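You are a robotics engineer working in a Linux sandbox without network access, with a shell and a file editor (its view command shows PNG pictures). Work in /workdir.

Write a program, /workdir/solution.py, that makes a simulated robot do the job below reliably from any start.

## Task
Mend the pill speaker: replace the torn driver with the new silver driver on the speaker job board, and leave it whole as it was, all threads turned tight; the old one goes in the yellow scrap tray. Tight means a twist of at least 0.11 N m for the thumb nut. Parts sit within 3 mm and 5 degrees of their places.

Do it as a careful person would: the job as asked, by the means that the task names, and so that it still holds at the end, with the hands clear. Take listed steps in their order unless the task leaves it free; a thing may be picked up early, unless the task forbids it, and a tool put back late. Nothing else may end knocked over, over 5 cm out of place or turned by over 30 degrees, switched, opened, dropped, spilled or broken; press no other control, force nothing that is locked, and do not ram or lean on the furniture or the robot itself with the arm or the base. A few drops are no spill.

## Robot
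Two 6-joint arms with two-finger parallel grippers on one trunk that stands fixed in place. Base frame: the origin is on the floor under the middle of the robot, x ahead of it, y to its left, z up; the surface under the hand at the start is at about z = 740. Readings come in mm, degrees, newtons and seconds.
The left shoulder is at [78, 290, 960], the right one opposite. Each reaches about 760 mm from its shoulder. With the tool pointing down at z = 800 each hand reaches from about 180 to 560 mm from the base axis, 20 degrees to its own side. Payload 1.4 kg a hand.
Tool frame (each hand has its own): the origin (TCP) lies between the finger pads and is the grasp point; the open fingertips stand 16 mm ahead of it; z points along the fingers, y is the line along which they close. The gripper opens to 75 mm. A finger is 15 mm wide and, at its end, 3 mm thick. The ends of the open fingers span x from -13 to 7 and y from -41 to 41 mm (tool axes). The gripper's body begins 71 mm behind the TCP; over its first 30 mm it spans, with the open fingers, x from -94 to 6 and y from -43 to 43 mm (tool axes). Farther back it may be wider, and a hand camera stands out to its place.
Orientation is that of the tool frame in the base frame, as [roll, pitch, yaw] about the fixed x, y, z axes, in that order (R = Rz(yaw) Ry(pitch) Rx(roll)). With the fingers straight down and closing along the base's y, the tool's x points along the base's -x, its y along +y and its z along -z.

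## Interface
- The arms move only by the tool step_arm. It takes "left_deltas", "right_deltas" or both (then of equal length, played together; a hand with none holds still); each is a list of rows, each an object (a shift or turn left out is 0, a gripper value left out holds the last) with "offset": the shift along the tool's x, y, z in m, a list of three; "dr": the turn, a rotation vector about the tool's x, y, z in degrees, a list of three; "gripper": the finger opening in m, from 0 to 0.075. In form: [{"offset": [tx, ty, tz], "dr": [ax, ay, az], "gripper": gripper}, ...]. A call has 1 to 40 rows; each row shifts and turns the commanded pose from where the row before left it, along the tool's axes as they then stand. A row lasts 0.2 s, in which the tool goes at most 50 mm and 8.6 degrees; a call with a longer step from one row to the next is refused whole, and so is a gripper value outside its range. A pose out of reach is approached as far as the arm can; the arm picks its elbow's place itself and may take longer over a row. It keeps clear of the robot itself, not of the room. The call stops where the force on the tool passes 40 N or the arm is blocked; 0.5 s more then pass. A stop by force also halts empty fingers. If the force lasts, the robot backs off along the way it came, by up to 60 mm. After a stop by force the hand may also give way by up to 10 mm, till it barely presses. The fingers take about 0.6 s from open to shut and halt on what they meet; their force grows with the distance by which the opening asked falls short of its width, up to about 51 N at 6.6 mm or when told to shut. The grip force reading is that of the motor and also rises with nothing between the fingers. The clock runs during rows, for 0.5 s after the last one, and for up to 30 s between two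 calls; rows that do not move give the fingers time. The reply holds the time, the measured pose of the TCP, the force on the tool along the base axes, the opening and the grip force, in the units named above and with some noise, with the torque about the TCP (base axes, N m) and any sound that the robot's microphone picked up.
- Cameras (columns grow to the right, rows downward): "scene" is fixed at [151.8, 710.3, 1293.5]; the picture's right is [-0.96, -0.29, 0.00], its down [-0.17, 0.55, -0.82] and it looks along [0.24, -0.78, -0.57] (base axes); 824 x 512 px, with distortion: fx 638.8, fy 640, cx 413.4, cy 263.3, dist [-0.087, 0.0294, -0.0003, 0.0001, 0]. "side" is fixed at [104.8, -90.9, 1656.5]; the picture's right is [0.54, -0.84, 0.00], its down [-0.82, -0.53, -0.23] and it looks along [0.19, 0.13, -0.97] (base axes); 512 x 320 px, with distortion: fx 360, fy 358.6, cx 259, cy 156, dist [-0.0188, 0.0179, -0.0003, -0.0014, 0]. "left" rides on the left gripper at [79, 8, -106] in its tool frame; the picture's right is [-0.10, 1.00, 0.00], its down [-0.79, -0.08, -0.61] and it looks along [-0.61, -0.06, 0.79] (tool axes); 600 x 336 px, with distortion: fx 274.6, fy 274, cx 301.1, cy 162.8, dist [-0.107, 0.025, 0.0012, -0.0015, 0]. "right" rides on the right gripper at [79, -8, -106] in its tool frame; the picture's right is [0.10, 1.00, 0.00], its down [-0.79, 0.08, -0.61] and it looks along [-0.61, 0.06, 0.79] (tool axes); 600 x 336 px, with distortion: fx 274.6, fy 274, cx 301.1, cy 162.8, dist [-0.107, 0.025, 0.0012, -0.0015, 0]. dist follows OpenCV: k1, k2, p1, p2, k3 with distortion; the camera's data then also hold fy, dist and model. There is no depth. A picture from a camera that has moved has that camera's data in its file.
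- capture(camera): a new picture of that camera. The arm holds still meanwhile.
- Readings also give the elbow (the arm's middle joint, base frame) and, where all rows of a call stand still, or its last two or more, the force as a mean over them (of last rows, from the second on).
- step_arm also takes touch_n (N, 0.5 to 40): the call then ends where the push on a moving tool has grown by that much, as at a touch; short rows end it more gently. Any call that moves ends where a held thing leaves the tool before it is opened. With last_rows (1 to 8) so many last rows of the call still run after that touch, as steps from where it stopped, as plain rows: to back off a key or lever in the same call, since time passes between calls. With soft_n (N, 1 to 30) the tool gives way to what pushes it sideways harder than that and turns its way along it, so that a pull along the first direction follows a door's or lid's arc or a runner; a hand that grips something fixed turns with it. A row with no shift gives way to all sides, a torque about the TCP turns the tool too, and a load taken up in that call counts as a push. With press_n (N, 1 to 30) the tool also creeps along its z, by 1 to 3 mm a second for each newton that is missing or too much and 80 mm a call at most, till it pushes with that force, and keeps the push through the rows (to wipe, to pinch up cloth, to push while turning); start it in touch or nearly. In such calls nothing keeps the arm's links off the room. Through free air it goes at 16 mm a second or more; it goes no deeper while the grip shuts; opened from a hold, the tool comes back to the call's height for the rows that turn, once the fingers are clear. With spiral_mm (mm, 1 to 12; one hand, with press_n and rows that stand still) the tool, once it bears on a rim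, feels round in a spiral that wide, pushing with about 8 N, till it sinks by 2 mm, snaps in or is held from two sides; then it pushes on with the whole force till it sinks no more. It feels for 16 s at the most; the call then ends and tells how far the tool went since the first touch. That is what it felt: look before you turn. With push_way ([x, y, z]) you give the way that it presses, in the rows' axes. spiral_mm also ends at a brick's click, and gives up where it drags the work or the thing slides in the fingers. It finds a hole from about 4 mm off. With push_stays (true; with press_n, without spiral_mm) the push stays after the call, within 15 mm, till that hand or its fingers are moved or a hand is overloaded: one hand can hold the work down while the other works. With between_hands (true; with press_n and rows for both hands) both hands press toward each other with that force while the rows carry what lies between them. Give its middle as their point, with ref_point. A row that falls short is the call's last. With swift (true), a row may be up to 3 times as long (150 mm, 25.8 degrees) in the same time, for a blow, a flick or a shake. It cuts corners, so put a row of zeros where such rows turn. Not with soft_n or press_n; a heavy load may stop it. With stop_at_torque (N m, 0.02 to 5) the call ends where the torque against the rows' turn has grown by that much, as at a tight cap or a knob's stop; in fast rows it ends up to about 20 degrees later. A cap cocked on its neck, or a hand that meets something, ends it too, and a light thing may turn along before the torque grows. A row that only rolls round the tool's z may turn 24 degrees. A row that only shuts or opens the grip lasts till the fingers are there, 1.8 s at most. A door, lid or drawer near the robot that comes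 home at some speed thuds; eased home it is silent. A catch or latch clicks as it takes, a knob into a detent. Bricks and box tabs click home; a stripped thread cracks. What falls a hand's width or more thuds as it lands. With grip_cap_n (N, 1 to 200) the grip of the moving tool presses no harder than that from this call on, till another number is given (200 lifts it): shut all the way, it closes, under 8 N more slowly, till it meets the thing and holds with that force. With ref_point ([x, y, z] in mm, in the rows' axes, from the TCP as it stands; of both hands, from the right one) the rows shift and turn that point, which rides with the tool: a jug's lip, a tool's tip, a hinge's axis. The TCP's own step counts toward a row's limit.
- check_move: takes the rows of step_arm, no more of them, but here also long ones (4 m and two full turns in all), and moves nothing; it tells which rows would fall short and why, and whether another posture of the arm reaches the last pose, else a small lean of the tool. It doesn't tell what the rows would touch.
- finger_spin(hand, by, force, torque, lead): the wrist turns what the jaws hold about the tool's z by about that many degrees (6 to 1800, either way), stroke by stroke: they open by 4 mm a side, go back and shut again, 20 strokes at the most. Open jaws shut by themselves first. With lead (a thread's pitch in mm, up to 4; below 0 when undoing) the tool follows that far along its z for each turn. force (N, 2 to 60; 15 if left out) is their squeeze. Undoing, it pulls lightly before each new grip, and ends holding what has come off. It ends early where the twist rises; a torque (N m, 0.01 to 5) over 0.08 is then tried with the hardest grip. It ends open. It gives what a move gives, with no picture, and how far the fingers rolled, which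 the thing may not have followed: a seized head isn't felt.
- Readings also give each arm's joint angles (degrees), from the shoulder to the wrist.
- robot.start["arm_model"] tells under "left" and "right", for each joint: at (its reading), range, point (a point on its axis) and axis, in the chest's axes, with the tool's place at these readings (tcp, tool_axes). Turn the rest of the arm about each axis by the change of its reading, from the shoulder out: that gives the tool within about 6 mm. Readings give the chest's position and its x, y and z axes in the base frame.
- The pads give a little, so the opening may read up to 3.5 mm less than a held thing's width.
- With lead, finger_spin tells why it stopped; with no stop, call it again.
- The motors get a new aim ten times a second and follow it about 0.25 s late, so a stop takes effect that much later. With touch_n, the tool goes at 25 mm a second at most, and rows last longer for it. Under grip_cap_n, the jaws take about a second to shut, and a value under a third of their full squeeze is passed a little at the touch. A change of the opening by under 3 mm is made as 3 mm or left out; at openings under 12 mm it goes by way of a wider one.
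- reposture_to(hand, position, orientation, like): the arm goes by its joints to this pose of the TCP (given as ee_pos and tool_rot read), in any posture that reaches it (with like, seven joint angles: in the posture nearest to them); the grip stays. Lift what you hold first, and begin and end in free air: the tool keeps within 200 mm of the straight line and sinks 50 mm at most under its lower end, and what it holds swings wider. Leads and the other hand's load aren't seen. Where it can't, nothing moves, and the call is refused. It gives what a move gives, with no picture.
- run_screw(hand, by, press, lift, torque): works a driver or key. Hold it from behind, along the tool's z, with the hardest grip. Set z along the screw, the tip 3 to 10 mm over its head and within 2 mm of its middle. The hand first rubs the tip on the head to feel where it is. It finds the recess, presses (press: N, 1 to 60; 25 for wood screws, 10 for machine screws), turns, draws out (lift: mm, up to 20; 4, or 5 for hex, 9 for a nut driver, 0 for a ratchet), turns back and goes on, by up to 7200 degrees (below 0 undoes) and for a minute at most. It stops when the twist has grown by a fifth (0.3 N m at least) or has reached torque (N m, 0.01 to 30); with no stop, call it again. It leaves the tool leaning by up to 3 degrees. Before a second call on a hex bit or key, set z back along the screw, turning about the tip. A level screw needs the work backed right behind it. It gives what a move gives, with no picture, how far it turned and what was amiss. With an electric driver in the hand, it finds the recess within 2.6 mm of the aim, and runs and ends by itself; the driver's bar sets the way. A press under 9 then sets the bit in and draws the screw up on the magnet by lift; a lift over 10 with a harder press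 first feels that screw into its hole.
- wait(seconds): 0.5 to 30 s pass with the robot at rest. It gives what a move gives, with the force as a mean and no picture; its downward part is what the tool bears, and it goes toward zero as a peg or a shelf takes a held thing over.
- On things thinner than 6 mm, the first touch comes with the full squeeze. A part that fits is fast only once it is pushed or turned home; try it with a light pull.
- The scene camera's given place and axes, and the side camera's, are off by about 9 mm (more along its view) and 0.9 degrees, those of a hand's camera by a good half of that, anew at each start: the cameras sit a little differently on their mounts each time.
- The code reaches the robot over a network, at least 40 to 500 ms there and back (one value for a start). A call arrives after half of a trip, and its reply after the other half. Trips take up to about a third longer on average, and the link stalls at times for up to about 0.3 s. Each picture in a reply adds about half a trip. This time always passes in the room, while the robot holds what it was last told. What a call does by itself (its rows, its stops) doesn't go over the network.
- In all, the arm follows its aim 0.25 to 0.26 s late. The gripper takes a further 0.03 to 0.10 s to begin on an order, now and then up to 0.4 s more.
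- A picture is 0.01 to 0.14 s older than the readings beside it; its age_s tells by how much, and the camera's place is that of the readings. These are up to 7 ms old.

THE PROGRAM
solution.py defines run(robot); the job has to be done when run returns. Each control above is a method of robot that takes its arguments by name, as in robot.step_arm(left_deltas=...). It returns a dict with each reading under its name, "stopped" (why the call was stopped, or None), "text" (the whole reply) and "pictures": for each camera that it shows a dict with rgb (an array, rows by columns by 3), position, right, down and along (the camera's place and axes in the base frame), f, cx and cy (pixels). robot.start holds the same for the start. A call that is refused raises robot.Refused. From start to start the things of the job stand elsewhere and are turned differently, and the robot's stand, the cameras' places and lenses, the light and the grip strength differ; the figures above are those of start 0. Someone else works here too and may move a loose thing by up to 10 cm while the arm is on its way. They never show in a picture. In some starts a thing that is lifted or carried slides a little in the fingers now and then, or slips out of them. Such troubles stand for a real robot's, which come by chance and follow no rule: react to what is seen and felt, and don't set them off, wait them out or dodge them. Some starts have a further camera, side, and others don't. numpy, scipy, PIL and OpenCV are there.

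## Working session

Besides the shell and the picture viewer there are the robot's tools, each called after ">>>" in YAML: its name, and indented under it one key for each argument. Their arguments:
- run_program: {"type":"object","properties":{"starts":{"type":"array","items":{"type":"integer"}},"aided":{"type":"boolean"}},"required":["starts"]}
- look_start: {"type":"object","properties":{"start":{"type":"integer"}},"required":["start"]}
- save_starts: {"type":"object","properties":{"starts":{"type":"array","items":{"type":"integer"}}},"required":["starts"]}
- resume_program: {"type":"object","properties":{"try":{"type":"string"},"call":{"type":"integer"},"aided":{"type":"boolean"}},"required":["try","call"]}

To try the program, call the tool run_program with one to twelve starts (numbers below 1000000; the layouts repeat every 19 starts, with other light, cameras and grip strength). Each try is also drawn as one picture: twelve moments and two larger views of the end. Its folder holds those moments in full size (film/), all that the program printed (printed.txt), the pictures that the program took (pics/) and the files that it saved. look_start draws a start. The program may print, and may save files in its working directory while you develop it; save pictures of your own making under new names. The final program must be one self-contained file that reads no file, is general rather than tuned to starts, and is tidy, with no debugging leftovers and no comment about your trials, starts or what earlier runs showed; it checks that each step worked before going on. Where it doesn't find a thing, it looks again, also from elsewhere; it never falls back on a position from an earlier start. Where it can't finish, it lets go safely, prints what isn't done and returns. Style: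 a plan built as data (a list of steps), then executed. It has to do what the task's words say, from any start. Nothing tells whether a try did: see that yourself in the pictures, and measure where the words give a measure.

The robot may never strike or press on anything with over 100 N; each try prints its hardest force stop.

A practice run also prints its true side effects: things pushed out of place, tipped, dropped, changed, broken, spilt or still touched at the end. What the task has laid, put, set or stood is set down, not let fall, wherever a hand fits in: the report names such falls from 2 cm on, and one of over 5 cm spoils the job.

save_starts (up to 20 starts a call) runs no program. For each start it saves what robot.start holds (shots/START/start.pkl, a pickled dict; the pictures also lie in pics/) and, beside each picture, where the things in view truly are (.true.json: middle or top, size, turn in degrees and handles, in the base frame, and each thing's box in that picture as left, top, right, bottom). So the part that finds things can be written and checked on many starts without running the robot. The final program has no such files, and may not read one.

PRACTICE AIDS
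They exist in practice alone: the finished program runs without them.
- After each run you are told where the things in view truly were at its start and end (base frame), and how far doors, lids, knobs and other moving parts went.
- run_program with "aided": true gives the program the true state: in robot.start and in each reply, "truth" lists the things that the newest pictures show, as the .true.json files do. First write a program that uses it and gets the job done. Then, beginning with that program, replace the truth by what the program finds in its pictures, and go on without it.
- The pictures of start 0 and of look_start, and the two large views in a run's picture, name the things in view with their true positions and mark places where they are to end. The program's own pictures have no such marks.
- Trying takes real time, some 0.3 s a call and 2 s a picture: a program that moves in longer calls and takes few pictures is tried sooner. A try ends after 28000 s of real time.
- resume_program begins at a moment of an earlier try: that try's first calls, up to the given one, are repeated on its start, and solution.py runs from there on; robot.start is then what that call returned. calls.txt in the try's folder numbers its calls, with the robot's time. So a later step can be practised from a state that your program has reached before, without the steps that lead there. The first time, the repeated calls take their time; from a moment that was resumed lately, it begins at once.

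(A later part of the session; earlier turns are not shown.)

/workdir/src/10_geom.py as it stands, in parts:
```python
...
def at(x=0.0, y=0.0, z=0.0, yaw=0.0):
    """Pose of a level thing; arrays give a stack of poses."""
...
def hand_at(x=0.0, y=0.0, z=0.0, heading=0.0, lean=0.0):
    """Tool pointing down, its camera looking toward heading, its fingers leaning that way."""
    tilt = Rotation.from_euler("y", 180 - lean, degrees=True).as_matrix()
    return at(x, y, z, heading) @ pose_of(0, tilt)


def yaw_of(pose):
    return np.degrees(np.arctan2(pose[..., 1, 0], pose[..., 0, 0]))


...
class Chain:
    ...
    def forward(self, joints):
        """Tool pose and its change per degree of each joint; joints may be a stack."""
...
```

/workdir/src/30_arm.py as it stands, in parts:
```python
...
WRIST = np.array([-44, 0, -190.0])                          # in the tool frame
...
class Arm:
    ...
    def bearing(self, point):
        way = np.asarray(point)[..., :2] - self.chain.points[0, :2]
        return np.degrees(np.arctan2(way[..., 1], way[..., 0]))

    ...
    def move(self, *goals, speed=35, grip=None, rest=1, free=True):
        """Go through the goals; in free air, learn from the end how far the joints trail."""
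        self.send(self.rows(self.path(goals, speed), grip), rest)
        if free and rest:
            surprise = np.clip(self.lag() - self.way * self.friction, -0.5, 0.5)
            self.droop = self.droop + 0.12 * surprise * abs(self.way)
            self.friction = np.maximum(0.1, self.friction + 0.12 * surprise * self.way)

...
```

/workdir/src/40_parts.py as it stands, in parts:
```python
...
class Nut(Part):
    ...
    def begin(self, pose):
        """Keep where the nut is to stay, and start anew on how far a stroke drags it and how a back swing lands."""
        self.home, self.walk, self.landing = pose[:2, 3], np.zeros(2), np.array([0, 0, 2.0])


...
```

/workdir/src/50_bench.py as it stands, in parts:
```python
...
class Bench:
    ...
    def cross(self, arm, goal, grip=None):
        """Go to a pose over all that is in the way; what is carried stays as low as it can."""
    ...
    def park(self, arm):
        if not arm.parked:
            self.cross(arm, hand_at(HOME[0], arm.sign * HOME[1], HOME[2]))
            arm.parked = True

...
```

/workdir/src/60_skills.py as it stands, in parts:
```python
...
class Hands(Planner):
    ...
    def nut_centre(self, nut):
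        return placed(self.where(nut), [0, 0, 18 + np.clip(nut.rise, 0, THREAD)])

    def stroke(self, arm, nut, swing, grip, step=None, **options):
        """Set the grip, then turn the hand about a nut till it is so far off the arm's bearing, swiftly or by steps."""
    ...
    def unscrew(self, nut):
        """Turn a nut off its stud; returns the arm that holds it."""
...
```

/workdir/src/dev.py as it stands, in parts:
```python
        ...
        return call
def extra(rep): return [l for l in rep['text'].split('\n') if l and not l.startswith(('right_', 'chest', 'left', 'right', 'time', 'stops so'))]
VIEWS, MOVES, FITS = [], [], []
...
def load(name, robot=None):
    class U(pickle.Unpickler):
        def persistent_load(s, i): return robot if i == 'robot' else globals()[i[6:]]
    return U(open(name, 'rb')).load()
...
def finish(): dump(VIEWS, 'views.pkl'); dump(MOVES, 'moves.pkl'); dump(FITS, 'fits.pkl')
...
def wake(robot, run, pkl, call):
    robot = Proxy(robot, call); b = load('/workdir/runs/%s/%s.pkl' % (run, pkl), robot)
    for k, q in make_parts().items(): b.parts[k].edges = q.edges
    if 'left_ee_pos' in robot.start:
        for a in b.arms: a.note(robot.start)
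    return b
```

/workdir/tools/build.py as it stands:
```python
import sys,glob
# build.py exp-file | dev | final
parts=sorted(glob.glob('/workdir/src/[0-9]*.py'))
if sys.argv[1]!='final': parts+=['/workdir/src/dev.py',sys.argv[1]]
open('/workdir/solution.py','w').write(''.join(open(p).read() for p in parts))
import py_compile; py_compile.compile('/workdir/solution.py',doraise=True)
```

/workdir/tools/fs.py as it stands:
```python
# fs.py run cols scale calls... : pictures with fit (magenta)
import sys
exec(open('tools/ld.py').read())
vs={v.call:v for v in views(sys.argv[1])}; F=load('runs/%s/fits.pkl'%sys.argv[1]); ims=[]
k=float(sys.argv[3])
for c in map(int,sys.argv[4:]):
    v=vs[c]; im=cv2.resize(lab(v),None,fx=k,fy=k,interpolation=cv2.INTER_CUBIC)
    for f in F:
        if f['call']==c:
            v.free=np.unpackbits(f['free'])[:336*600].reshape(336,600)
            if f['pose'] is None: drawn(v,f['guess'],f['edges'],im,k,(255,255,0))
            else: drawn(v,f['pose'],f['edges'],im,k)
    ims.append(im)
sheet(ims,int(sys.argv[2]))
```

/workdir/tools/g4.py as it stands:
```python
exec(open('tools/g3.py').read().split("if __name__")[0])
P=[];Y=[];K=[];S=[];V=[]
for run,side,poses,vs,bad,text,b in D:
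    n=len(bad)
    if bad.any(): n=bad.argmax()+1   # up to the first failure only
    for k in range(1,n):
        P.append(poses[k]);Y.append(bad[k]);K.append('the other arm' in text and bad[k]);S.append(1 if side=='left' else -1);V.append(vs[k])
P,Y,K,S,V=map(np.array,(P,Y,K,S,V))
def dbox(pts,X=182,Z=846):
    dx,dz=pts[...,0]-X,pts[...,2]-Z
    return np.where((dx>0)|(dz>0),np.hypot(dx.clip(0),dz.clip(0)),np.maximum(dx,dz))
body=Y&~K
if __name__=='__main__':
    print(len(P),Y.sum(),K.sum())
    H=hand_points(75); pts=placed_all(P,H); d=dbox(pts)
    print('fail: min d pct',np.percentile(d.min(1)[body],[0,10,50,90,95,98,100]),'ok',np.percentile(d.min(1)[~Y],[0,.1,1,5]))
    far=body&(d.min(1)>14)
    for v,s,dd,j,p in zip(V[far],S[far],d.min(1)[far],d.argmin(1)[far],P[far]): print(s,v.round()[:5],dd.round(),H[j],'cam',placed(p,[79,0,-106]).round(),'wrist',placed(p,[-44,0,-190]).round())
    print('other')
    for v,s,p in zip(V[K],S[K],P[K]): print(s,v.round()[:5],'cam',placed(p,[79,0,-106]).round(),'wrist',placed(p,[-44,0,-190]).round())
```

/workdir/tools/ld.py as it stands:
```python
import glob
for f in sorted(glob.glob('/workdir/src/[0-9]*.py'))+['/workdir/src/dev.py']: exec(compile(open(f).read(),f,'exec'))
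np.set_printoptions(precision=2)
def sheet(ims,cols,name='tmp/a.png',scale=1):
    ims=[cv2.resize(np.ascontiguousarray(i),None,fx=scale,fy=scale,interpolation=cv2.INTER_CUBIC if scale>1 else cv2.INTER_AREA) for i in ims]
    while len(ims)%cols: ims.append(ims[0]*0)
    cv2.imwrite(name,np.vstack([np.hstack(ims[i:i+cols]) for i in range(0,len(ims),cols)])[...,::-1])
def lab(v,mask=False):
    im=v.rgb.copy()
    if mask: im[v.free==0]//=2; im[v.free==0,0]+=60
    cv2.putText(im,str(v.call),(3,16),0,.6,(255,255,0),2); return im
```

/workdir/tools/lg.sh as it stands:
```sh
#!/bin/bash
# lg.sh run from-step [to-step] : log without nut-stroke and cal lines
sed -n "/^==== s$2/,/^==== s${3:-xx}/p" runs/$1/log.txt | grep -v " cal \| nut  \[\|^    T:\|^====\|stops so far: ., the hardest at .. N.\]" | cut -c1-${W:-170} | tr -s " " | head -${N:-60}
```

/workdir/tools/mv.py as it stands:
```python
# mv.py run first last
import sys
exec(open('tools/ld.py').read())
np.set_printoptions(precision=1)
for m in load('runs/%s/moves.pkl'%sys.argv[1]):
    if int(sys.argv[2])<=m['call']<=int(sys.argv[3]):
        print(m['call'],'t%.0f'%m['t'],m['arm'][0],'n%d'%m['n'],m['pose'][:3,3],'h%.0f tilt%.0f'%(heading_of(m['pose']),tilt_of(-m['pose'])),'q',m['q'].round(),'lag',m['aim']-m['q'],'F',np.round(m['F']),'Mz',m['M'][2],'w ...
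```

```bash
cd /workdir; sed -n '56,75p' runs/034_start4/log.txt | cut -c1-120 | tr -s ' '; python tools/mv.py 034_start4 183 198 | cut -c1-170; python - <<'E'
exec(open('tools/ld.py').read())
b=load('runs/034_start4/s05.pkl'); print(b.left.chain.low,b.left.chain.high,b.place[:3,3],yaw_of(b.place))
E
```

```text
 unscrew c146 t284 first nut
 c148 l speaker [294. 199.7 749.7] 89.4 d [-1.8 1.4 0.7 0.2 -0.1 0.1] ag 0.57
 c150 l first nut [297. 292.7 794.9] 89.4 d [2.2 0.3 0. 0. 0. 0. ] ag 0.92
 c154 l first nut [294. 296.6 795.4] 89.4 d [-3.1 3.9 0. 0. 0. 0. ] ag 0.95
 c157 l first nut [294. 296.9 795.9] 89.4 d [-0. 0.2 0. 0. 0. 0. ] ag 0.95
 c160 l first nut [293.6 296.6 796.4] 89.4 d [-0.4 -0.2 -0. 0. 0. 0. ] ag 0.98
 c163 l first nut [294.4 297.1 796.9] 89.4 d [0.8 0.5 0. 0. 0. 0. ] ag 0.95
 c166 l first nut [295.7 297.2 797.3] 89.4 d [1.4 0.1 0. 0. 0. 0. ] ag 0.98
 c169 l first nut [296. 296.8 797.8] 89.4 d [ 0.2 -0.3 -0. 0. 0. 0. ] ag 0.96
 c172 l first nut [296.3 296.9 798.3] 89.4 d [0.4 0.1 0. 0. 0. 0. ] ag 1.00
 c175 l first nut [296.2 294.5 798.8] 89.4 d [-0.2 -2.4 -0. 0. 0. 0. ] ag 0.84
 c178 l first nut [297.1 290.9 798.8] 89.4 d [ 1. -3.6 -0. 0. 0. 0. ] ag 0.93
 c181 l first nut [293.9 291.1 799.3] 89.4 d [-3.2 0.3 -0. 0. 0. 0. ] ag 1.00
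 c184 l first nut [291.2 283. 799.5] 89.4 d [-2.7 -8.2 -0. 0. 0. 0. ] ag 0.73
 c187 l first nut [281. 283.3 799.4] 89.4 d [-10.3 0.3 -0. 0. 0. 0. ] ag 0.96
 comes_off c188 t384 left first nut
 c189 l speaker [287.6 191.1 749.3] 94.8 d [7.6 0.5 0.3 0.2 0.1 5.4] ag 0.58
 c191 l speaker NONE [294.8 185.7 749.6] 89.6 d [ 7.2 -5.4 0.4 -0. -0.1 -5.2] ag 0.39
 c195 l speaker NONE [295.9 182.2 749.5] 88.3 d [ 8.3 -8.9 0.2 0. -0. -6.5] ag 0.30
 c200 l first nut [288.7 289.7 799.6] 94.8 d [8.8 6.3 0. 0. 0. 0. ] ag 0.88
183 t376 l n15 [287.4 282.7 816. ] h120 tilt3 q [ -3.   3. 142.  40.  93. 117.] lag [  14.3    0.8   -1.9   -1.5   -3.4 -216.1] F [ 4. -1. -1.] Mz -0.03 w 36.2 unscrew/sw
185 t381 l n20 [278.3 280.9 815.2] h-24 tilt4 q [ 10.  13. 131.  39.  94. -13.] lag [-18.3  -4.2   4.6   0.   -4.5 109.3] F [1. 4. 2.] Mz 0.08 w 19.0 unscrew/stroke 
186 t383 l n20 [277.4 285.1 817.2] h-131 tilt2 q [  15.    0.  145.   39.   92. -116.] lag [-1.8  3.4 -5.2 -0.2 -2.3 16.9] F [ 2. -1. -1.] Mz 0.03 w 36.0 unscrew/swing_ba
188 t384 l n15 [279.7 282.5 817.2] h-133 tilt1 q [  15.    0.  145.   38.   91. -117.] lag [-23.9   6.8  -8.3  -0.   -1.9 213. ] F [ 4. -1.  1.] Mz 0.07 w 19.8 unscrew/st
190 t390 l n21 [296.  278.4 830.6] h-10 tilt4 q [  7.  17. 121.  48.  92.  -3.] lag [   8.7  -22.6   19.5   -1.    -0.9 -114.2] F [ 0.  1. -6.] Mz -0.03 w 18.9 comes_off 
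194 t410 l n92 [296.9 276.5 839.2] h-8 tilt3 q [  7.  15. 122.  48.  92.  -1.] lag [   7.5  -21.7   19.7    0.6   -1.1 -116.2] F [-2.  3. -4.] Mz 0.05 w 18.9 comes_off 
198 t435 l n111 [291.8 287.6 818.8] h-9 tilt5 q [  6.  18. 124.  44.  94.  -2.] lag [   8.3  -18.8   21.7   -6.3   -1.7 -115.3] F [-1.  5.  5.] Mz 0.04 w 18.9 comes_off 
[-148.  -88.    2.  -88.    2. -118.] [173. 118. 175.  88. 178. 118.] [295.79 198.22 749.  ] 89.35707043802014
```

```bash
cd /workdir; python tools/mv.py 034_start4 164 183 | cut -c1-125; grep -n "^1[78][0-9]\b" runs/034_start4/calls.txt | head -0; sed -n '176,183p' runs/034_start4/calls.txt | cut -c1-220
```

```text
164 t333 l n15 [296.  293.2 815.5] h107 tilt2 q [ -7.   6. 138.  39.  92. 100.] lag [ 1.2 -0.4  0.2 -1.5 -1.9  1.7] F [2. 4. 
165 t337 l n15 [294.5 298.5 815. ] h-108 tilt0 q [ 11.   6. 140.  37.  90. -97.] lag [ 0.4 -0.4  0.1 -0.3 -0.6 -0.5] F [ 3. -
167 t341 l n15 [295.6 293.7 815.7] h106 tilt2 q [ -7.   6. 139.  39.  92.  99.] lag [ 1.3 -0.2 -0.1 -1.2 -2.2  2.3] F [2. 2. 
168 t345 l n15 [295.4 296.7 814. ] h-108 tilt0 q [ 11.   6. 140.  37.  90. -97.] lag [ 0.2 -0.6 -0.1 -0.  -0.6 -0.6] F [ 4. -
170 t349 l n15 [296.  294.8 814.7] h106 tilt2 q [ -7.   7. 138.  39.  92.  99.] lag [ 1.4 -0.7  0.1 -1.2 -2.4  2.5] F [1. 3. 
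171 t353 l n15 [295.9 295.3 815.5] h-108 tilt0 q [ 11.   6. 139.  38.  90. -96.] lag [-0.  -0.8  0.1 -0.2 -0.6 -0.9] F [ 4. -
173 t357 l n15 [296.7 295.4 815.9] h107 tilt2 q [ -7.   7. 138.  39.  92.  99.] lag [ 1.3 -0.4  0.1 -1.2 -2.6  2.1] F [1. 4. 
174 t358 l n15 [296.4 296.1 816. ] h107 tilt3 q [ -7.   6. 138.  39.  93. 100.] lag [  18.5   -1.4    1.1   -1.6   -3.1 -197.
176 t363 l n20 [295.8 289.  815.1] h-37 tilt3 q [  9.  15. 128.  40.  93. -28.] lag [-15.4  -7.    8.4  -0.8  -3.7 128.5] F [
177 t365 l n20 [297.  286.6 818.7] h-127 tilt2 q [  14.    4.  141.   39.   92. -113.] lag [-0.8  0.9 -1.5 -1.1 -2.5 15.5] F 
179 t367 l n15 [294.1 285.6 817.8] h-131 tilt3 q [  14.    4.  141.   40.   92. -117.] lag [-20.1   2.3  -3.2  -1.7  -2.7 216
180 t372 l n20 [295.7 283.2 813.4] h11 tilt2 q [  3.  16. 127.  40.  92.  14.] lag [   9.9   -8.9   10.8   -1.    -2.6 -111.5
182 t374 l n20 [291.2 278.9 816.5] h118 tilt4 q [ -2.   4. 141.  40.  94. 116.] lag [ -4.1   2.9  -3.5  -1.5  -4.1 -16. ] F [
183 t376 l n15 [287.4 282.7 816. ] h120 tilt3 q [ -3.   3. 142.  40.  93. 117.] lag [  14.3    0.8   -1.9   -1.5   -3.4 -216.
176 363.4 s step_arm
177 365.2 s step_arm
178 365.3 s capture
179 366.8 s step_arm
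180 371.6 s step_arm
181 371.7 s capture
182 374.0 s step_arm
183 375.6 s step_arm
```

```bash
cd /workdir; cat tools/g5.py | head -30; cat > exp/e20.py <<'E'
def run(robot):
    b = wake(robot, '034_start4', 's05', 0)
    for a in b.arms: a.aim = a.joints; a.unsure = True; a.parked = False
    arm, nut = b.left, b.parts['first nut']
    b.speaker.pose = at(296.5, 203, 749, 89.4)
    raw = arm.call
    def call(control, **kw):
        t = b.robot.time; rep = raw(control, **kw)
        if abs(arm.aim - arm.joints).max() > 6: print(b.robot.calls, 'dt %.1f' % (b.robot.time - t), arm.joints, arm.aim, [l[:300] for l in rep['text'].split('\n') if not l.startswith(('right_', 'chest', 'left_', 'time'))])
        return rep
    arm.call = call
    b.park(b.right)
    for dx, dy in ((0, 0), (-6, 0), (-12, 0), (-12, -10), (-20, 0), (-30, 0)):
        b.speaker.pose = at(296.5 + dx, 203 + dy, 749, 89.4)
        c = b.nut_centre(nut); arm.unsure = True
        b.cross(arm, hand_at(*c + [0, 0, 45], arm.bearing(c)), grip=36)
        arm.move(hand_at(*c + [0, 0, 27], arm.bearing(c) - 108), hand_at(*c, arm.bearing(c) - 108)); nut.begin(at(*c)); nut.rise = 4
        for sw, g in ((108, 17), (-108, 36)):
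            b.stroke(arm, nut, sw, g)
            if abs(arm.aim - arm.joints).max() > 6: break
        print(dx, dy, 'ok' if abs(arm.aim - arm.joints).max() < 6 else 'short')
E
python tools/build.py exp/e20.py
```

```text
exec(open("tools/g4.py").read().rsplit("if __name__",1)[0])
b=bench(0); E=np.zeros(len(P))
for arm,sg in ((b.left,1),(b.right,-1)): E[S==sg]=b.reach(arm,P[S==sg],BODY)
print('fail passed',(E[Y]>0).sum(),'of',Y.sum(),np.sort(E[Y])[-8:],'ok kept',(E[~Y]>0).mean())
for v in V[Y&(E>0)]: print(v.round())
```

>>> run_program:
  starts: [4]
  aided: true

```text
start 4: the program ran to its end; ended at 107 s after 32 calls; force stops 0; side effects: none; picture: runs/035_start4/film.png
truly, at the start (base frame, mm): pill speaker housing middle [508.0, 34.0, 776.0], turned -96.0 degrees; silver driver middle [382.0, 114.0, 762.0], turned 41.0 degrees; pill speaker grille middle [508.0, 34.0, 790.0], turned -96.0 degrees; yellow scrap tray top [411.0, -195.0, 753.0], turned -60.0 degrees; parts rest middle [310.0, -5.0, 756.0], turned -91.0 degrees; scrap tray middle [411.0, -195.0, 759.0], turned 120.0 degrees; speaker job board middle [405.0, -7.0, 744.0], turned -91.0 degrees; solder reel middle [281.0, -390.0, 754.0], turned -85.0 degrees; solder reel middle [281.0, -476.0, 754.0], turned -94.0 degrees; speaker leaflet middle [710.0, -66.0, 873.0], turned -96.0 degrees
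truly, at the end (base frame, mm): pill speaker housing middle [508.0, 34.0, 776.0], turned -96.0 degrees; silver driver middle [382.0, 114.0, 762.0], turned 41.0 degrees; pill speaker grille middle [508.0, 34.0, 790.0], turned -96.0 degrees; yellow scrap tray top [411.0, -195.0, 753.0], turned -60.0 degrees; solder reel middle [281.0, -390.0, 754.0], turned -85.0 degrees; solder reel middle [281.0, -476.0, 754.0], turned -94.0 degrees; scrap tray middle [411.0, -195.0, 759.0], turned 120.0 degrees; parts rest middle [310.0, -5.0, 756.0], turned -91.0 degrees; flux tin middle [281.0, -560.0, 755.0], turned -90.0 degrees; speaker job board middle [405.0, -7.0, 744.0], turned -91.0 degrees; wooden caddy middle [521.0, -480.0, 762.0], turned -90.0 degrees; blue cloth middle [697.0, 334.0, 762.0], its own corners [[716.0, 272.0, 741.0], [636.0, 242.0, 758.0], [668.0, 397.0, 741.0], [838.0, 289.0, 760.0]], 19% lying open
0 0 ok
-6 0 ok
-12 0 ok
-12 -10 ok
-20 0 ok
-30 0 ok
```

```bash
cd /workdir; cat > exp/e21.py <<'E'
def run(robot):
    b = wake(robot, '034_start4', 's05', 146)
    arm = b.left
    raw = arm.call
    def call(control, **kw):
        t = b.robot.time; rep = raw(control, **kw)
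        if abs(arm.aim - arm.joints).max() > 12:
            print(b.robot.calls, 'dt %.1f' % (b.robot.time - t), arm.joints, arm.aim, rep['stopped'], [l[:300] for l in rep['text'].split('\n') if not l.startswith(('right_', 'chest', 'left_', 'time'))], [k for k in rep if not k.startswith(('left', 'right'))])
            print([np.round(r.get('offset', [0]), 3).tolist() + np.round(r.get('dr', [0]), 1).tolist() for r in kw['left_deltas'][:4]])
            raise KeyError
        return rep
    arm.call = call
    try: b.unscrew(b.parts['first nut'])
    except KeyError: pass
    del arm.call; finish()
E
python tools/build.py exp/e21.py
```

```text
(no output)
```

>>> resume_program:
  try: "034_start4"
  call: 146
  aided: true

```text
start 4: the program ran to its end; ended at 381 s after 40 calls; force stops 0; side effects: pill nut a is still touched; picture: runs/036_start4/film.png
truly, at the start (base frame, mm): pill speaker housing middle [508.0, 34.0, 776.0], turned -96.0 degrees; silver driver middle [382.0, 114.0, 762.0], turned 41.0 degrees; pill speaker grille middle [508.0, 34.0, 790.0], turned -96.0 degrees; yellow scrap tray top [411.0, -195.0, 753.0], turned -60.0 degrees; parts rest middle [310.0, -5.0, 756.0], turned -91.0 degrees; scrap tray middle [411.0, -195.0, 759.0], turned 120.0 degrees; speaker job board middle [405.0, -7.0, 744.0], turned -91.0 degrees; solder reel middle [281.0, -390.0, 754.0], turned -85.0 degrees; solder reel middle [281.0, -476.0, 754.0], turned -94.0 degrees; speaker leaflet middle [710.0, -66.0, 873.0], turned -96.0 degrees
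truly, at the end (base frame, mm): pill speaker housing middle [296.0, 201.0, 776.0], turned -90.0 degrees; silver driver middle [382.0, 114.0, 762.0], turned 41.0 degrees; driver gasket middle [296.0, 201.0, 787.0], turned -90.0 degrees; clamp plate middle [296.0, 201.0, 796.0], turned -90.0 degrees; thumb nut middle [297.0, 294.0, 830.0], turned 174.0 degrees; pill speaker grille middle [500.0, 111.0, 768.0], turned -91.0 degrees; torn driver middle [296.0, 249.0, 775.0], turned -90.0 degrees; yellow scrap tray top [411.0, -195.0, 753.0], turned -60.0 degrees; solder reel middle [281.0, -390.0, 754.0], turned -85.0 degrees; solder reel middle [281.0, -476.0, 754.0], turned -94.0 degrees; scrap tray middle [411.0, -195.0, 759.0], turned 120.0 degrees; parts rest middle [310.0, -5.0, 756.0], turned -91.0 degrees; flux tin middle [281.0, -560.0, 755.0], turned -90.0 degrees; speaker job board middle [405.0, -7.0, 744.0], turned -91.0 degrees; wooden caddy middle [521.0, -480.0, 762.0], turned -90.0 degrees; blue cloth middle [697.0, 334.0, 762.0], its own corners [[716.0, 272.0, 741.0], [636.0, 242.0, 758.0], [668.0, 397.0, 741.0], [838.0, 289.0, 760.0]], 19% lying open
```

```bash
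cd /workdir
sed -n '170,175p' runs/034_start4/calls.txt | cut -c1-200; python - <<'E'
exec(open('tools/ld.py').read())
for m in load('runs/034_start4/moves.pkl'):
    if m['call'] in (171,173,174,176,177,179): print(m['call'],round(m['t'],1),m['n'],m['q0'],m['q'],m['aim'],m['F'],m['M'],m['w'],m['f'],m['stop'],m['o'])
E
```

```text
170 349.3 s step_arm
171 353.1 s step_arm
172 353.2 s capture
173 357.1 s step_arm
174 358.5 s step_arm
175 358.6 s capture
171 353.1 15 [ -7.42   6.78 138.25  38.86  92.23  98.93] [ 11.29   5.97 139.25  37.68  90.13 -96.33] [ 11.28   5.19 139.4   37.51  89.55 -97.23] [3.5, -1.2, -0.4] [0.08, 0.03, 0.03] 35.8 0.1 None {'swift': True}
173 357.1 15 [ 11.17   5.87 139.27  37.74  90.08 -96.85] [ -7.39   6.53 138.15  39.06  92.43  99.36] [ -6.04   6.1  138.22  37.84  89.8  101.48] [0.8, 4.4, 1.9] [0.11, -0.08, -0.05] 18.9 16.5 None {'swift': True}
174 358.5 15 [ -7.39   6.53 138.15  39.06  92.43  99.36] [ -7.38   6.48 138.13  39.29  92.68  99.8 ] [ 11.1    5.13 139.23  37.73  89.55 -97.4 ] [0.5, 0.6, 1.5] [0.04, -0.01, -0.02] 35.8 0.0 None {'swift': True}
176 363.4 20 [ -7.38   6.5  138.11  39.38  92.63  99.81] [  9.38  15.24 128.22  39.56  93.28 -27.6 ] [ -6.05   8.26 136.62  38.72  89.56 100.89] [5.0, -0.2, 0.2] [-0.01, 0.08, 0.02] 18.9 15.1 None {'swift': True}
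177 365.2 20 [  9.38  15.24 128.22  39.56  93.28 -27.6 ] [  13.6     4.17  140.72   38.92   92.04 -112.73] [ 12.75   5.05 139.19  37.85  89.55 -97.19] [2.1, -1.8, -1.2] [0.06, 0.01, 0.02] 35.8 0.0 None {'swift': True}
179 366.8 15 [  13.5     4.09  140.72   39.04   91.99 -115.04] [  13.82    4.05  141.06   39.78   92.29 -117.  ] [ -6.25   6.3  137.82  38.03  89.56  99.82] [3.2, -0.6, -0.4] [0.02, 0.04, 0.01] 18.9 14.6 None {'swift': True}
```

```bash
cd /workdir; sed -i "s/('right_', 'chest', 'left', 'right', 'time', 'stops so')/('right_', 'chest', 'left_', 'time', 'stops so')/" src/dev.py; python tools/mv.py 034_start4 437 448 | cut -c1-175; N=14 tools/lg.sh 034_start4 12 13 | cut -c1-130;  echo; sed -n '74,81p' runs/034_start2/log.txt | cut -c1-120 | tr -s ' '; python tools/mv.py 034_start2 196 206 | cut -c1-175
```

```text
437 t876 l n2 [294.5 242.7 828.2] h90 tilt3 q [  2.   5. 137.  39.  88.  92.] lag [-0.4 -0.7 -1.5  2.1 -0.6  0.2] F [-0. -1. -1.] Mz -0.02 w 68.0 fit/let_go 
439 t885 l n39 [352.8 -98.6 806.4] h-151 tilt0 q [ 58.  59.  55.  68.  91. -93.] lag [ 0.3  1.1  0.  -0.  -0.8 -0.7] F [-1.  2.  1.] Mz 0.06 w 72.0 travel/cross 
441 t888 l n7 [ 354.9 -102.6  787.4] h-151 tilt1 q [ 58.  61.  56.  65.  91. -92.] lag [ 0.4  0.7  1.6 -0.6  0.7  0.6] F [1. 0. 3.] Mz -0.05 w 72.0 fetch/pick/approach 
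442 t890 l n7 [ 353.5 -102.6  784.9] h-151 tilt1 q [ 59.  61.  56.  65.  91. -92.] lag [ 0.3  0.3  2.2 -0.9  0.6  0.2] F [0. 1. 2.] Mz -0.08 w 72.0 fetch/pick/approach 
445 t892 l n1 [ 353.4 -102.6  784.2] h-151 tilt1 q [ 59.  61.  56.  65.  91. -92.] lag [ 0.  -0.   0.   0.   0.  -0.1] F [ 0. -1.  0.] Mz 0.0 w 75.0 free_hands/grip 
447 t896 l n8 [ 351.7 -101.   832.8] h-151 tilt1 q [ 59.  60.  48.  76.  91. -92.] lag [ 0.  -2.3  0.3 -0.   0.   0. ] F [ 1. -0. -4.] Mz -0.01 w 75.0 free_hands/rise 
448 t901 l n22 [266.6 208.2 917.1] h-24 tilt0 q [ 23.   4. 116.  64.  91.  -0.] lag [-0.4 -1.   0.2  0.9  0.5  0.5] F [ 3. -2.  1.] Mz 0.0 w 75.0 vantage/travel/cross 
# put the gasket back
 reallot c438 t876
 -> 20 cpu 0.0
 fit c438 t876 gasket
 pick c438 t876 gasket left ease 20
 c440 l gasket [352.9 -99.4 749.8] 28.9 d [-0.5 -0.1 0.3 0.1 -0.1 -0.1] ag 0.91
 TROUBLE the left arm is held back @ put_in:1816/fit:1552/fetch:1497/pick:1423/approach:686/lag:673
 regroup c443 t891
 search c447 t896 speaker
 -> True cpu 0.5 [293.9 193.1 749.1] 89
 search c449 t901 grille
 c451 l grille [501.4 110.4 748.8] 89.2 d [ 0.1 0.2 -0.2 0.1 0.2 0.1] ag 0.00
 -> True cpu 0.1 [501.4 110.4 748.8] 89
 search c451 t904 first nut

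 c194 l speaker [400.6 152.8 750.3] 103.1 d [-0.2 0.3 1.3 0.2 -0.1 -0.5] ag 0.76
 c196 l speaker [401.1 153.2 750.4] 103.8 d [ 0.5 0.5 0.2 0. -0.1 0.7] ag 0.76
 c197 l first nut (held) [381.2 241.8 826. ] 0.1 d [-0.5 0.9 -0.1 -0. 0. -0. ] ag 0.92
 T: housing [402.0, 149.0, 776.0] -76.0 0; silv [300.0, 217.0, 762.0] -39.0 0; gasket [402.0, 149.0, 787.0] -76.0 0; 
 put c197 t490 left [489.1 89.9 749. ] -92
 c199 l first nut (held) [489.8 88.4 765.6] -91.8 d [ 0.1 -0.4 0. 0. 0. -0. ] ag 0.92
 TROUBLE the left arm is held back @ take_out:1796/set_aside:1488/put:1471/move:664/lag:673
 regroup c201 t500
198 t497 l n18 [488.6  88.3 784.3] h5 tilt0 q [24. 68. 43. 69. 89. 31.] lag [ 0.2  0.2  1.4 -0.7 -0.5 -0.5] F [-6.  3.  1.] Mz 0.05 w 20.0 travel/cross 
200 t499 l n3 [494.5  87.7 784.3] h5 tilt1 q [24. 68. 42. 68. 90. 31.] lag [-0.3 -1.6  3.6 -2.3  0.5  0.4] F [ 3. -1.  0.] Mz -0.08 w 20.0 set_aside/put 
203 t502 l n1 [494.3  87.5 784. ] h5 tilt1 q [24. 68. 42. 68. 90. 31.] lag [-0.1 -0.   0.1 -0.   0.   0. ] F [ 3. -1.  0.] Mz -0.02 w 20.0 free_hands/grip 
205 t506 l n5 [494.1  87.9 803.6] h5 tilt1 q [24. 68. 39. 72. 90. 31.] lag [-0.1 -1.8 -1.2  0.9 -0.1  0. ] F [ 0.  0. -4.] Mz 0.0 w 20.0 free_hands/rise 
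206 t508 l n4 [484.8  90.8 786.3] h5 tilt1 q [24. 67. 44. 68. 89. 31.] lag [-0.1  1.1 -0.2 -0.6 -0.6  0. ] F [-4.  2.  1.] Mz 0.0 w 20.0 travel/cross 
```

```bash
cd /workdir; N=80 W=250 tools/lg.sh 034_start2 12 13 | grep -v "search\|->\|grille\|driver\|plate\|survey\|reallot" | cut -c1-130; sed -n '/^==== s12/,/^==== s13/p' runs/034_start2/log.txt | grep "T:" | cut -c1-300
```

```text
# put the gasket back
 fit c385 t905 gasket
 pick c385 t905 gasket left ease 17
 c387 l gasket [328.8 330.9 748.5] 178.4 d [ 0.6 0.2 -0.1 -0. 0.3 -0. ] ag 0.89
 c392 l gasket (held) [329.3 331.6 748.4] 178.2 d [ 0.2 -0. 0.1 -0.2 0. -0.2] ag 0.82
 insert c393 t923 left [ 0. 0. 35.7] 0
 c395 l gasket (held) [341.8 127.7 823.5] 103.0 d [ 0.1 0.4 1. -0.2 0.4 -0.3] ag 0.68
 c395 l speaker [399.7 150.2 748.5] 103.8 d [-0.8 -1.5 -0.5 0.1 -0.1 0.1] ag 0.77
 c399 l gasket (held) [398.8 150.4 807.8] 104.2 d [-0.3 0.8 -0.2 0. -0.3 0.3] ag 0.81
 c405 l gasket [398. 148. 790.] 105.6 d [-1.7 -2.1 5.8 4.5 0.6 1.8] ag 0.60
 TROUBLE the gasket doesn't sit right @ _run_code:88/<module>:75/put_in:1816/fit:1567
 regroup c405 t947
 fit c472 t1092 gasket
 pick c472 t1092 gasket left ease 20
 c475 l gasket [398.4 150.9 794.8] 105.3 d [ 0.6 0.5 0.6 0.2 0.2 -0.3] ag 0.85
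 c479 l gasket (held) [398. 150.6 794.2] 105.3 d [ 0.1 -0. -0.5 0.2 -0.2 -0.1] ag 0.89
 insert c480 t1112 left [ 0. 0. 35.7] 0
 c482 l gasket (held) [342.1 125.6 822.3] 104.0 d [ 0.1 -0.6 -0.2 -0.5 0.2 -0. ] ag 0.73
 c482 l speaker [400. 151.2 748.6] 104.0 d [ 0.3 1. -0.4 0. -0.1 0.3] ag 0.74
 c485 l gasket (held) [400.1 152.5 808.9] 104.3 d [-0.2 1.2 0.4 0.3 -0.1 0.1] ag 0.82
 c491 l gasket [399.9 150.2 792. ] 104.5 d [ 0. -0.9 7.7 5.7 0.9 0.5] ag 0.74
 TROUBLE the gasket doesn't sit right @ _run_code:88/<module>:75/put_in:1816/fit:1567
 regroup c491 t1132
 fit c558 t1279 gasket
 pick c558 t1279 gasket left ease 20
 c561 l gasket [399.5 150.9 795.3] 104.5 d [ 0.1 0.3 0.3 0.1 0.2 -1. ] ag 0.96
 c565 l gasket (held) [400.6 151.4 795.1] 104.1 d [-0.1 0.7 -0.4 -0.2 -0.5 -0.4] ag 0.84
 insert c566 t1298 left [ 0. 0. 35.7] 0
 c568 l gasket (held) [342.5 124.4 821.4] 103.8 d [ 0.2 -0.9 -0.8 -0.6 -0.3 -0.1] ag 0.73
 c568 l speaker [400.1 151. 748.7] 104.1 d [ 0.1 -0.2 -0.3 0.1 -0.1 0.1] ag 0.73
 c574 l gasket (held) [400.3 151.7 807.8] 104.1 d [-0.2 1.2 0.4 0.4 -0.3 0.1] ag 0.82
 c580 l gasket [401.3 152.5 786.8] 103.9 d [ 1.3 1.5 2.5 0.5 1.1 -0.2] ag 0.82
    T: housing [401.0, 148.0, 776.0] -76.0 0; silv [389.0, 195.0, 775.0] 14.0 0; silv [412.0, 102.0, 775.0] -76.0 0; gasket [401.0, 149.0, 789.0] -76.0 1; plate [491.0, 233.0, 755.0] -92.0 0; nut [490.0, 86.0, 754.0] 8.0 0; nut [285.0, -27.0, 754.0] -85.0 0; grille [306.0, -122.0, 768.0] -136.0 0; t
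```

```bash
cd /workdir; cat > tools/dr.py <<'E'
exec(open('tools/ld.py').read())
np.set_printoptions(precision=1)
M=[m for m in load('runs/%s/moves.pkl'%sys.argv[1]) if m['arm']==sys.argv[2]]
last=-99
for m in M:
    if m['call']>last+int(sys.argv[3]): last=m['call']; print(m['call'],'droop',m['droop'],'fr',m['friction'],m['who'][-22:])
E
python tools/dr.py 034_start2 left 55 | tr -s ' '; python tools/dr.py 034_start4 left 75 | tr -s ' '
python - <<'E'
exec(open('tools/ld.py').read())
np.set_printoptions(precision=2)
for m in load('runs/034_start2/moves.pkl'):
    if m['call'] in (195,198,200,206,208): print(m['call'],m['q0'],m['q'],m['aim'],m['way'])
E
```

```text
1 droop [0. 0. 0. 0. 0. 0.] fr [0.3 0.8 0.8 0.6 0.7 0.6] n_cameras/learn_camera
57 droop [-0.1 -0.1 -0.5 0. 0.1 -0. ] fr [0.3 1.1 1. 0.7 0.8 0.6] /overview/travel/cross
114 droop [-0. -0. -0.4 0.1 0.2 -0. ] fr [0.3 1.2 0.8 0.6 0.7 0.6] view/travel/park/cross
170 droop [-0. 0. -0.4 -0. 0.1 -0.1] fr [0.2 1.2 0.8 0.5 0.8 0.6] crew/swing_back/stroke
226 droop [-0. 0.1 -0.2 -0.1 0.1 -0. ] fr [0.2 1.1 0.7 0.5 0.8 0.5] /overview/travel/cross
283 droop [-0.1 -0. -0.1 -0.1 0. -0. ] fr [0.2 1. 0.6 0.6 0.8 0.7] unscrew/comes_off
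339 droop [-0.1 -0. -0.3 0.1 -0. -0. ] fr [0.1 1. 0.6 0.6 0.8 0.6] fetch/set_aside/put
396 droop [-0.1 0. -0.4 0.2 -0. -0. ] fr [0.2 0.9 0.6 0.7 0.8 0.6] fit/insert
452 droop [ 0. 0.1 -0.3 0.1 -0. 0.1] fr [0.1 1.1 0.8 0.6 0.8 0.5] /overview/travel/cross
508 droop [ 0. -0. -0.2 0. 0. 0. ] fr [0.3 1.2 0.8 0.7 0.7 0.6] h/vantage/travel/cross
564 droop [-0. -0. -0.1 -0. -0.1 -0.2] fr [0.2 1.1 0.9 0.6 0.7 0.5] tch/pick/close_on/grip
620 droop [-0.1 -0.2 0.2 -0.2 -0.1 -0.2] fr [0.2 1.1 0.8 0.7 0.7 0.4] crew/swing_back/stroke
676 droop [-0.1 -0.3 0.1 -0.2 -0.1 -0.2] fr [0.2 1.1 0.7 0.7 0.7 0.5] screw/start_nut/stroke
732 droop [-0.1 -0.3 0.1 -0.2 -0.1 -0.2] fr [0.2 1.1 0.7 0.7 0.7 0.5] put_in/screw/stroke
788 droop [-0.1 -0.1 -0.4 0.2 -0.1 -0.1] fr [0.3 1.3 0.7 0.7 0.7 0.5] stand_clear/park/cross
1 droop [0. 0. 0. 0. 0. 0.] fr [0.3 0.8 0.8 0.6 0.7 0.6] n_cameras/learn_camera
86 droop [ 0.1 -0.1 -0.2 -0. -0. 0. ] fr [0.3 0.9 0.7 0.6 0.7 0.5] s/vantage/travel/cross
162 droop [ 0. 0.2 -0.4 0.1 -0. 0. ] fr [0.3 1. 0.7 0.4 0.7 0.4] crew/swing_back/stroke
240 droop [ 0. -0. -0.2 0. -0. -0. ] fr [0.3 0.9 0.6 0.4 0.7 0.5] /over_nut/travel/cross
316 droop [ 0. -0.1 -0.2 0. 0. -0.1] fr [0.3 0.9 0.7 0.4 0.7 0.6] ake_out/unscrew/stroke
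393 droop [-0.1 -0.2 -0.3 0.4 0. -0.2] fr [0.3 0.8 0.5 0.3 0.7 0.6] fetch/set_aside/put
470 droop [-0.1 -0.2 -0.1 0.3 0. -0.1] fr [0.2 0.9 0.6 0.3 0.7 0.5] /overview/travel/cross
547 droop [-0. -0.4 -0.1 0.3 0. 0.1] fr [0.3 0.8 0.5 0.5 0.7 0.5] start_nut/insert
624 droop [-0.1 -0.1 -0.2 0.2 0. 0. ] fr [0.4 0.9 0.6 0.5 0.7 0.5] put_in/screw/stroke
701 droop [-0. -0.2 0. 0.1 -0. -0. ] fr [0.4 1. 0.6 0.5 0.7 0.6] back/carry_speaker/put
195 [  3.03  20.55 119.57  40.06  89.68 102.45] [  3.35  17.42 116.54  45.9   89.83 102.05] [  3.51  16.11 115.82  46.29  90.31 101.21] [ 0. -1. -1.  1.  0.  0.]
198 [  3.28  17.45 116.57  45.9   89.8  101.98] [24.11 68.34 42.56 68.69 89.32 30.9 ] [24.28 68.49 43.93 67.98 88.79 30.45] [ 1.  1.  1. -1.  0. -1.]
200 [24.1  68.42 42.46 68.66 89.32 30.94] [23.77 68.37 42.16 67.76 89.87 31.26] [23.52 66.79 45.71 65.49 90.42 31.69] [ 0. -1.  1. -1.  0.  0.]
206 [23.86 67.87 38.75 71.98 89.8  31.15] [23.86 67.2  44.45 68.44 89.37 31.16] [23.77 68.27 44.27 67.83 88.78 31.19] [ 0.  1.  1. -1.  0.  0.]
208 [23.87 67.4  44.09 68.63 89.44 31.21] [23.82 67.4  45.6  65.61 89.44 31.01] [23.71 69.09 45.69 65.44 88.8  30.48] [ 0.  1.  1. -1.  0.  0.]
```

```bash
cd /workdir; cat > tools/dr2.py <<'E'
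exec(open('tools/ld.py').read())
np.set_printoptions(precision=2)
R=[]
for run in ['034_start2','034_start4','034_start1','034_start3','033_start0','033_start5','033_start11','033_start18']:
    for m in load('runs/%s/moves.pkl'%run):
        if m['who'].endswith('cross') and m['way'] is not None and m['rest'] and abs(m['aim']-m['q']).max()<6: R.append(np.r_[m['q'],m['aim']-m['q'],m['way']])
R=np.array(R); print(len(R))
for lo,hi in ((15,40),(40,50),(50,65),(65,85),(85,110),(110,150)):
    s='q3 %3d-%3d'%(lo,hi)
    for j in (1,2,3):
        for w in (1,-1):
            k=(R[:,2]>=lo)&(R[:,2]<hi)&(R[:,12+j]==w)
            s+=' | j%d%+d n%3d %5.2f %4.2f'%(j+1,w,k.sum(),R[k,6+j].mean() if k.any() else 0,R[k,6+j].std() if k.any() else 0)
    print(s)
E
python tools/dr2.py
```

```text
890
q3  15- 40 | j2+1 n 13  1.31 0.67 | j2-1 n  1 -1.72 0.00 | j3+1 n  1 -0.53 0.00 | j3-1 n 13 -0.78 1.19 | j4+1 n 13  0.83 0.42 | j4-1 n  1 -0.75 0.00
q3  40- 50 | j2+1 n 24  1.28 0.43 | j2-1 n  3 -1.91 0.30 | j3+1 n  8 -0.28 1.49 | j3-1 n 19 -0.91 0.39 | j4+1 n 20  0.61 0.28 | j4-1 n  7 -0.31 0.84
q3  50- 65 | j2+1 n 57  1.20 0.48 | j2-1 n 11 -1.86 0.21 | j3+1 n 32  0.42 0.65 | j3-1 n 39 -1.12 0.62 | j4+1 n 39  0.71 0.47 | j4-1 n 28 -0.44 0.61
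q3  65- 85 | j2+1 n122  0.95 0.42 | j2-1 n 23 -1.58 0.24 | j3+1 n 55  0.35 0.68 | j3-1 n 89 -0.91 0.59 | j4+1 n 47  0.57 0.37 | j4-1 n 52 -0.46 0.53
q3  85-110 | j2+1 n169  0.86 0.37 | j2-1 n156 -1.22 0.49 | j3+1 n188  0.52 0.44 | j3-1 n140 -0.95 0.40 | j4+1 n150  0.40 0.28 | j4-1 n169 -0.56 0.36
q3 110-150 | j2+1 n124  0.63 0.29 | j2-1 n 83 -0.76 0.44 | j3+1 n110  0.45 0.35 | j3-1 n 88 -1.07 0.36 | j4+1 n144  0.59 0.29 | j4-1 n 70 -0.58 0.42
```

```bash
cd /workdir; cat > tools/dr3.py <<'E'
exec(open('tools/ld.py').read())
run=sys.argv[1]; b=load('runs/%s/s00.pkl'%run); arm=b.left
resets=[int(l.split()[0]) for l in open('runs/%s/calls.txt'%run) if 'reposture' in l]
out=[]
for m in load('runs/%s/moves.pkl'%run):
    while resets and resets[0]<m['call']: out.append('R'); resets.pop(0)
    if m['arm']=='left' and m['who'].endswith('stroke') and out[-1]!='~': out.append('~')
    if m['arm']=='left' and m['who'].endswith('cross') and m['rest'] and (m['way'][:4]!=0).all():
        q=m['q']; fr=np.array([.3,.7+(130-q[2])/90,.72,.55,.7,.55]); s=m['aim']-q-m['way']*fr-[0,-.2,-.27,0,0,0]; s[4:]*=m['way'][4:]!=0
        pose,J=arm.chain.forward(q); d=J@s; w=d[:3]+np.cross(np.radians(d[3:]),pose[:3,:3]@WRIST)
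        out.append('%d(%.0f,%.0f,%.0f)'%(m['call'],*w))
print(' '.join(out))
E
python tools/dr3.py 034_start2; python tools/dr3.py 033_start5
```

```text
19(-0,1,2) 25(1,2,-1) 29(1,-1,2) 35(-1,-0,6) 37(-1,0,2) 41(-0,1,0) 43(0,0,-1) 49(2,1,-2) 55(-1,1,0) 59(2,-1,-0) 66(0,-1,13) 78(0,-0,-2) 84(3,-1,-1) 94(2,0,-1) 98(-0,-1,0) 100(-2,1,-0) 104(-1,1,-1) 110(1,-1,-0) 114(1,-1,0) 126(1,2,2) 128(1,0,-3) 158(1,-2,-2) ~ 198(-1,2,7) R R R 216(2,0,-3) 220(0,2,2) 222(-1,0,-0) 230(0,-4,-2) 234(-1,2,-2) 246(3,3,-1) ~ 286(2,0,-2) 294(0,-2,-2) 326(1,4,1) 362(-1,1,-1) 386(1,1,1) R R 418(-0,-0,0) 438(1,3,1) 440(4,-2,-0) 444(2,1,1) 446(-0,3,1) 452(-0,-1,1) 458(2,-1,-0) 462(1,-3,-1) 481(-1,-0,1) R R 496(-1,-0,-2) 504(-1,1,-2) 524(-1,3,5) 526(2,1,-4) 530(2,0,-0) 532(1,4,1) 538(-0,1,-0) 544(-0,-0,-2) 548(2,-0,1) 560(-0,1,-1) 567(-1,2,2) 581(-1,-0,-3) 588(-0,2,5) 601(-1,2,-1) ~ R 659(2,0,3) 667(-1,1,1) ~ R 741(-0,0,-1) 752(0,0,4) 780(2,-1,16) 788(2,0,-2)
19(-2,1,2) 25(2,1,-1) 29(-1,-3,2) 35(-0,-1,4) 41(-2,-1,0) 43(-0,-0,0) 45(0,-1,-0) 49(4,-0,-3) 55(3,-1,-1) 59(0,-0,0) 67(0,1,18) 79(2,1,-0) 85(2,-2,3) 97(3,3,1) 101(1,0,-0) 107(3,-1,-2) 113(1,3,-1) 117(1,1,4) 129(2,3,5) 131(1,-0,-1) 153(0,-1,1) ~ 201(1,1,-0) 209(3,2,5) ~ 249(0,-2,-1) 273(0,-0,-2) 281(2,-1,0) 289(0,-0,2) 306(3,-0,-1) 334(3,-1,6) 345(1,-2,7) 371(-2,-5,5) ~ 432(8,-3,-2) R ~ 495(-4,3,-0) R R R 501(-0,-5,-1) 503(4,-1,-3) 509(1,1,3) 515(-1,2,0) 519(-2,-2,1) R R
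```

```bash
cd /workdir; python tools/mv.py 034_start2 398 405 | cut -c1-165; echo; python tools/mv.py 034_start2 574 580 | cut -c1-165; echo; python tools/mv.py 033_start5 338 344 | cut -c1-165;  python tools/fs.py 034_start2 2 1.3 399 405 475 580
```

```text
398 t936 l n7 [399.  149.3 823.7] h-76 tilt1 q [ 30.  35.  95.  49.  91. -44.] lag [ 0.2  1.4 -0.  -0.1  0.4  0.4] F [0. 1. 3.] Mz -0.05 w 49.1 insert/approach 
400 t940 l n9 [398.9 149.1 808.7] h-76 tilt2 q [ 30.  37.  96.  46.  91. -44.] lag [-0.   2.6  1.  -2.4 -0.2  0.1] F [ 1. -1. 10.] Mz -0.06 w 49.1 insert/onward 
401 t942 l n5 [398.7 149.3 808.2] h-76 tilt2 q [ 30.  37.  96.  46.  91. -44.] lag [-0.6  3.4  1.  -2.6 -2.4 -1.3] F [-2. -1. 13.] Mz 0.16 w 49.1 fit 
402 t944 l n1 [394.5 148.8 790.1] h-76 tilt1 q [ 30.  39.  97.  44.  90. -44.] lag [-0.6  1.2  0.1 -0.5 -1.2 -0.5] F [-2. -0.  6.] Mz 0.06 w 60.1 fit/let_go 
403 t945 l n4 [393.9 148.7 804.6] h-77 tilt1 q [ 30.  38.  96.  48.  90. -45.] lag [-0.5 -1.6 -0.8  0.7 -0.9 -0.4] F [ 0. -0. -3.] Mz 0.01 w 60.3 fit/let_go 
404 t947 l n2 [396.3 146.7 833.6] h-76 tilt1 q [ 30.  35.  93.  53.  90. -44.] lag [-0.5 -1.3 -0.2  0.5 -0.8  0.2] F [ 1.  0. -2.] Mz -0.02 w 72.3 fit/let_go 

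575 t1319 l n9 [401.1 151.6 801.8] h-76 tilt1 q [ 29.  38.  95.  47.  90. -44.] lag [ 0.3  1.6  1.1 -1.4  0.4  0.4] F [1. 1. 5.] Mz -0.05 w 49.1 insert/onward 
576 t1320 l n2 [401.  151.1 801.2] h-76 tilt1 q [ 29.  39.  95.  47.  90. -44.] lag [-0.3  2.2  0.  -2.  -2.2  0.4] F [-5.  2.  5.] Mz -0.11 w 49.1 fit 
577 t1322 l n1 [400.8 147.  792.5] h-75 tilt1 q [ 29.  40.  95.  46.  88. -44.] lag [-0.2  1.1 -0.  -0.7 -0.8  0.1] F [-2.  0.  2.] Mz -0.03 w 60.1 fit/let_go 
578 t1323 l n4 [401.8 146.2 809. ] h-75 tilt1 q [ 29.  38.  93.  49.  88. -44.] lag [-0.2 -1.6 -0.5  0.4 -0.6  0.2] F [ 0. -1. -3.] Mz -0.03 w 60.1 fit/let_go 
579 t1325 l n2 [404.3 145.6 837.6] h-75 tilt1 q [ 29.  36.  90.  54.  88. -44.] lag [-0.2 -1.2 -0.3  0.5  0.6  0.2] F [-0. -0. -1.] Mz -0.03 w 72.0 fit/let_go 

339 t786 l n9 [405.5 127.  801.9] h-88 tilt1 q [ 33.  40.  93.  47.  90. -56.] lag [ 0.2  1.7  0.4 -0.8  0.3  0.5] F [1. 0. 7.] Mz -0.07 w 49.2 insert/onward 
340 t787 l n2 [405.2 126.9 800.7] h-88 tilt1 q [ 32.  40.  93.  47.  89. -56.] lag [-0.3  2.7  0.7 -0.6 -2.  -0.8] F [ 1. -1. 10.] Mz 0.04 w 49.2 fit 
341 t788 l n1 [400.4 127.4 789.4] h-88 tilt1 q [ 32.  41.  93.  46.  89. -56.] lag [-0.3  1.4  0.2  0.1 -1.3 -0.7] F [-0. -2.  6.] Mz -0.01 w 60.0 fit/let_go 
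342 t790 l n4 [400.1 128.7 802.9] h-88 tilt1 q [ 32.  39.  93.  48.  89. -56.] lag [-0.1 -1.2 -2.3  2.1 -0.6 -0.4] F [-1.  0. -3.] Mz 0.04 w 60.3 fit/let_go 
343 t791 l n2 [403.8 126.2 832.9] h-88 tilt1 q [ 32.  37.  89.  54.  89. -56.] lag [ 0.3 -1.4 -0.7  1.1  0.6  0.6] F [ 0.  0. -2.] Mz -0.05 w 72.3 fit/let_go 
```

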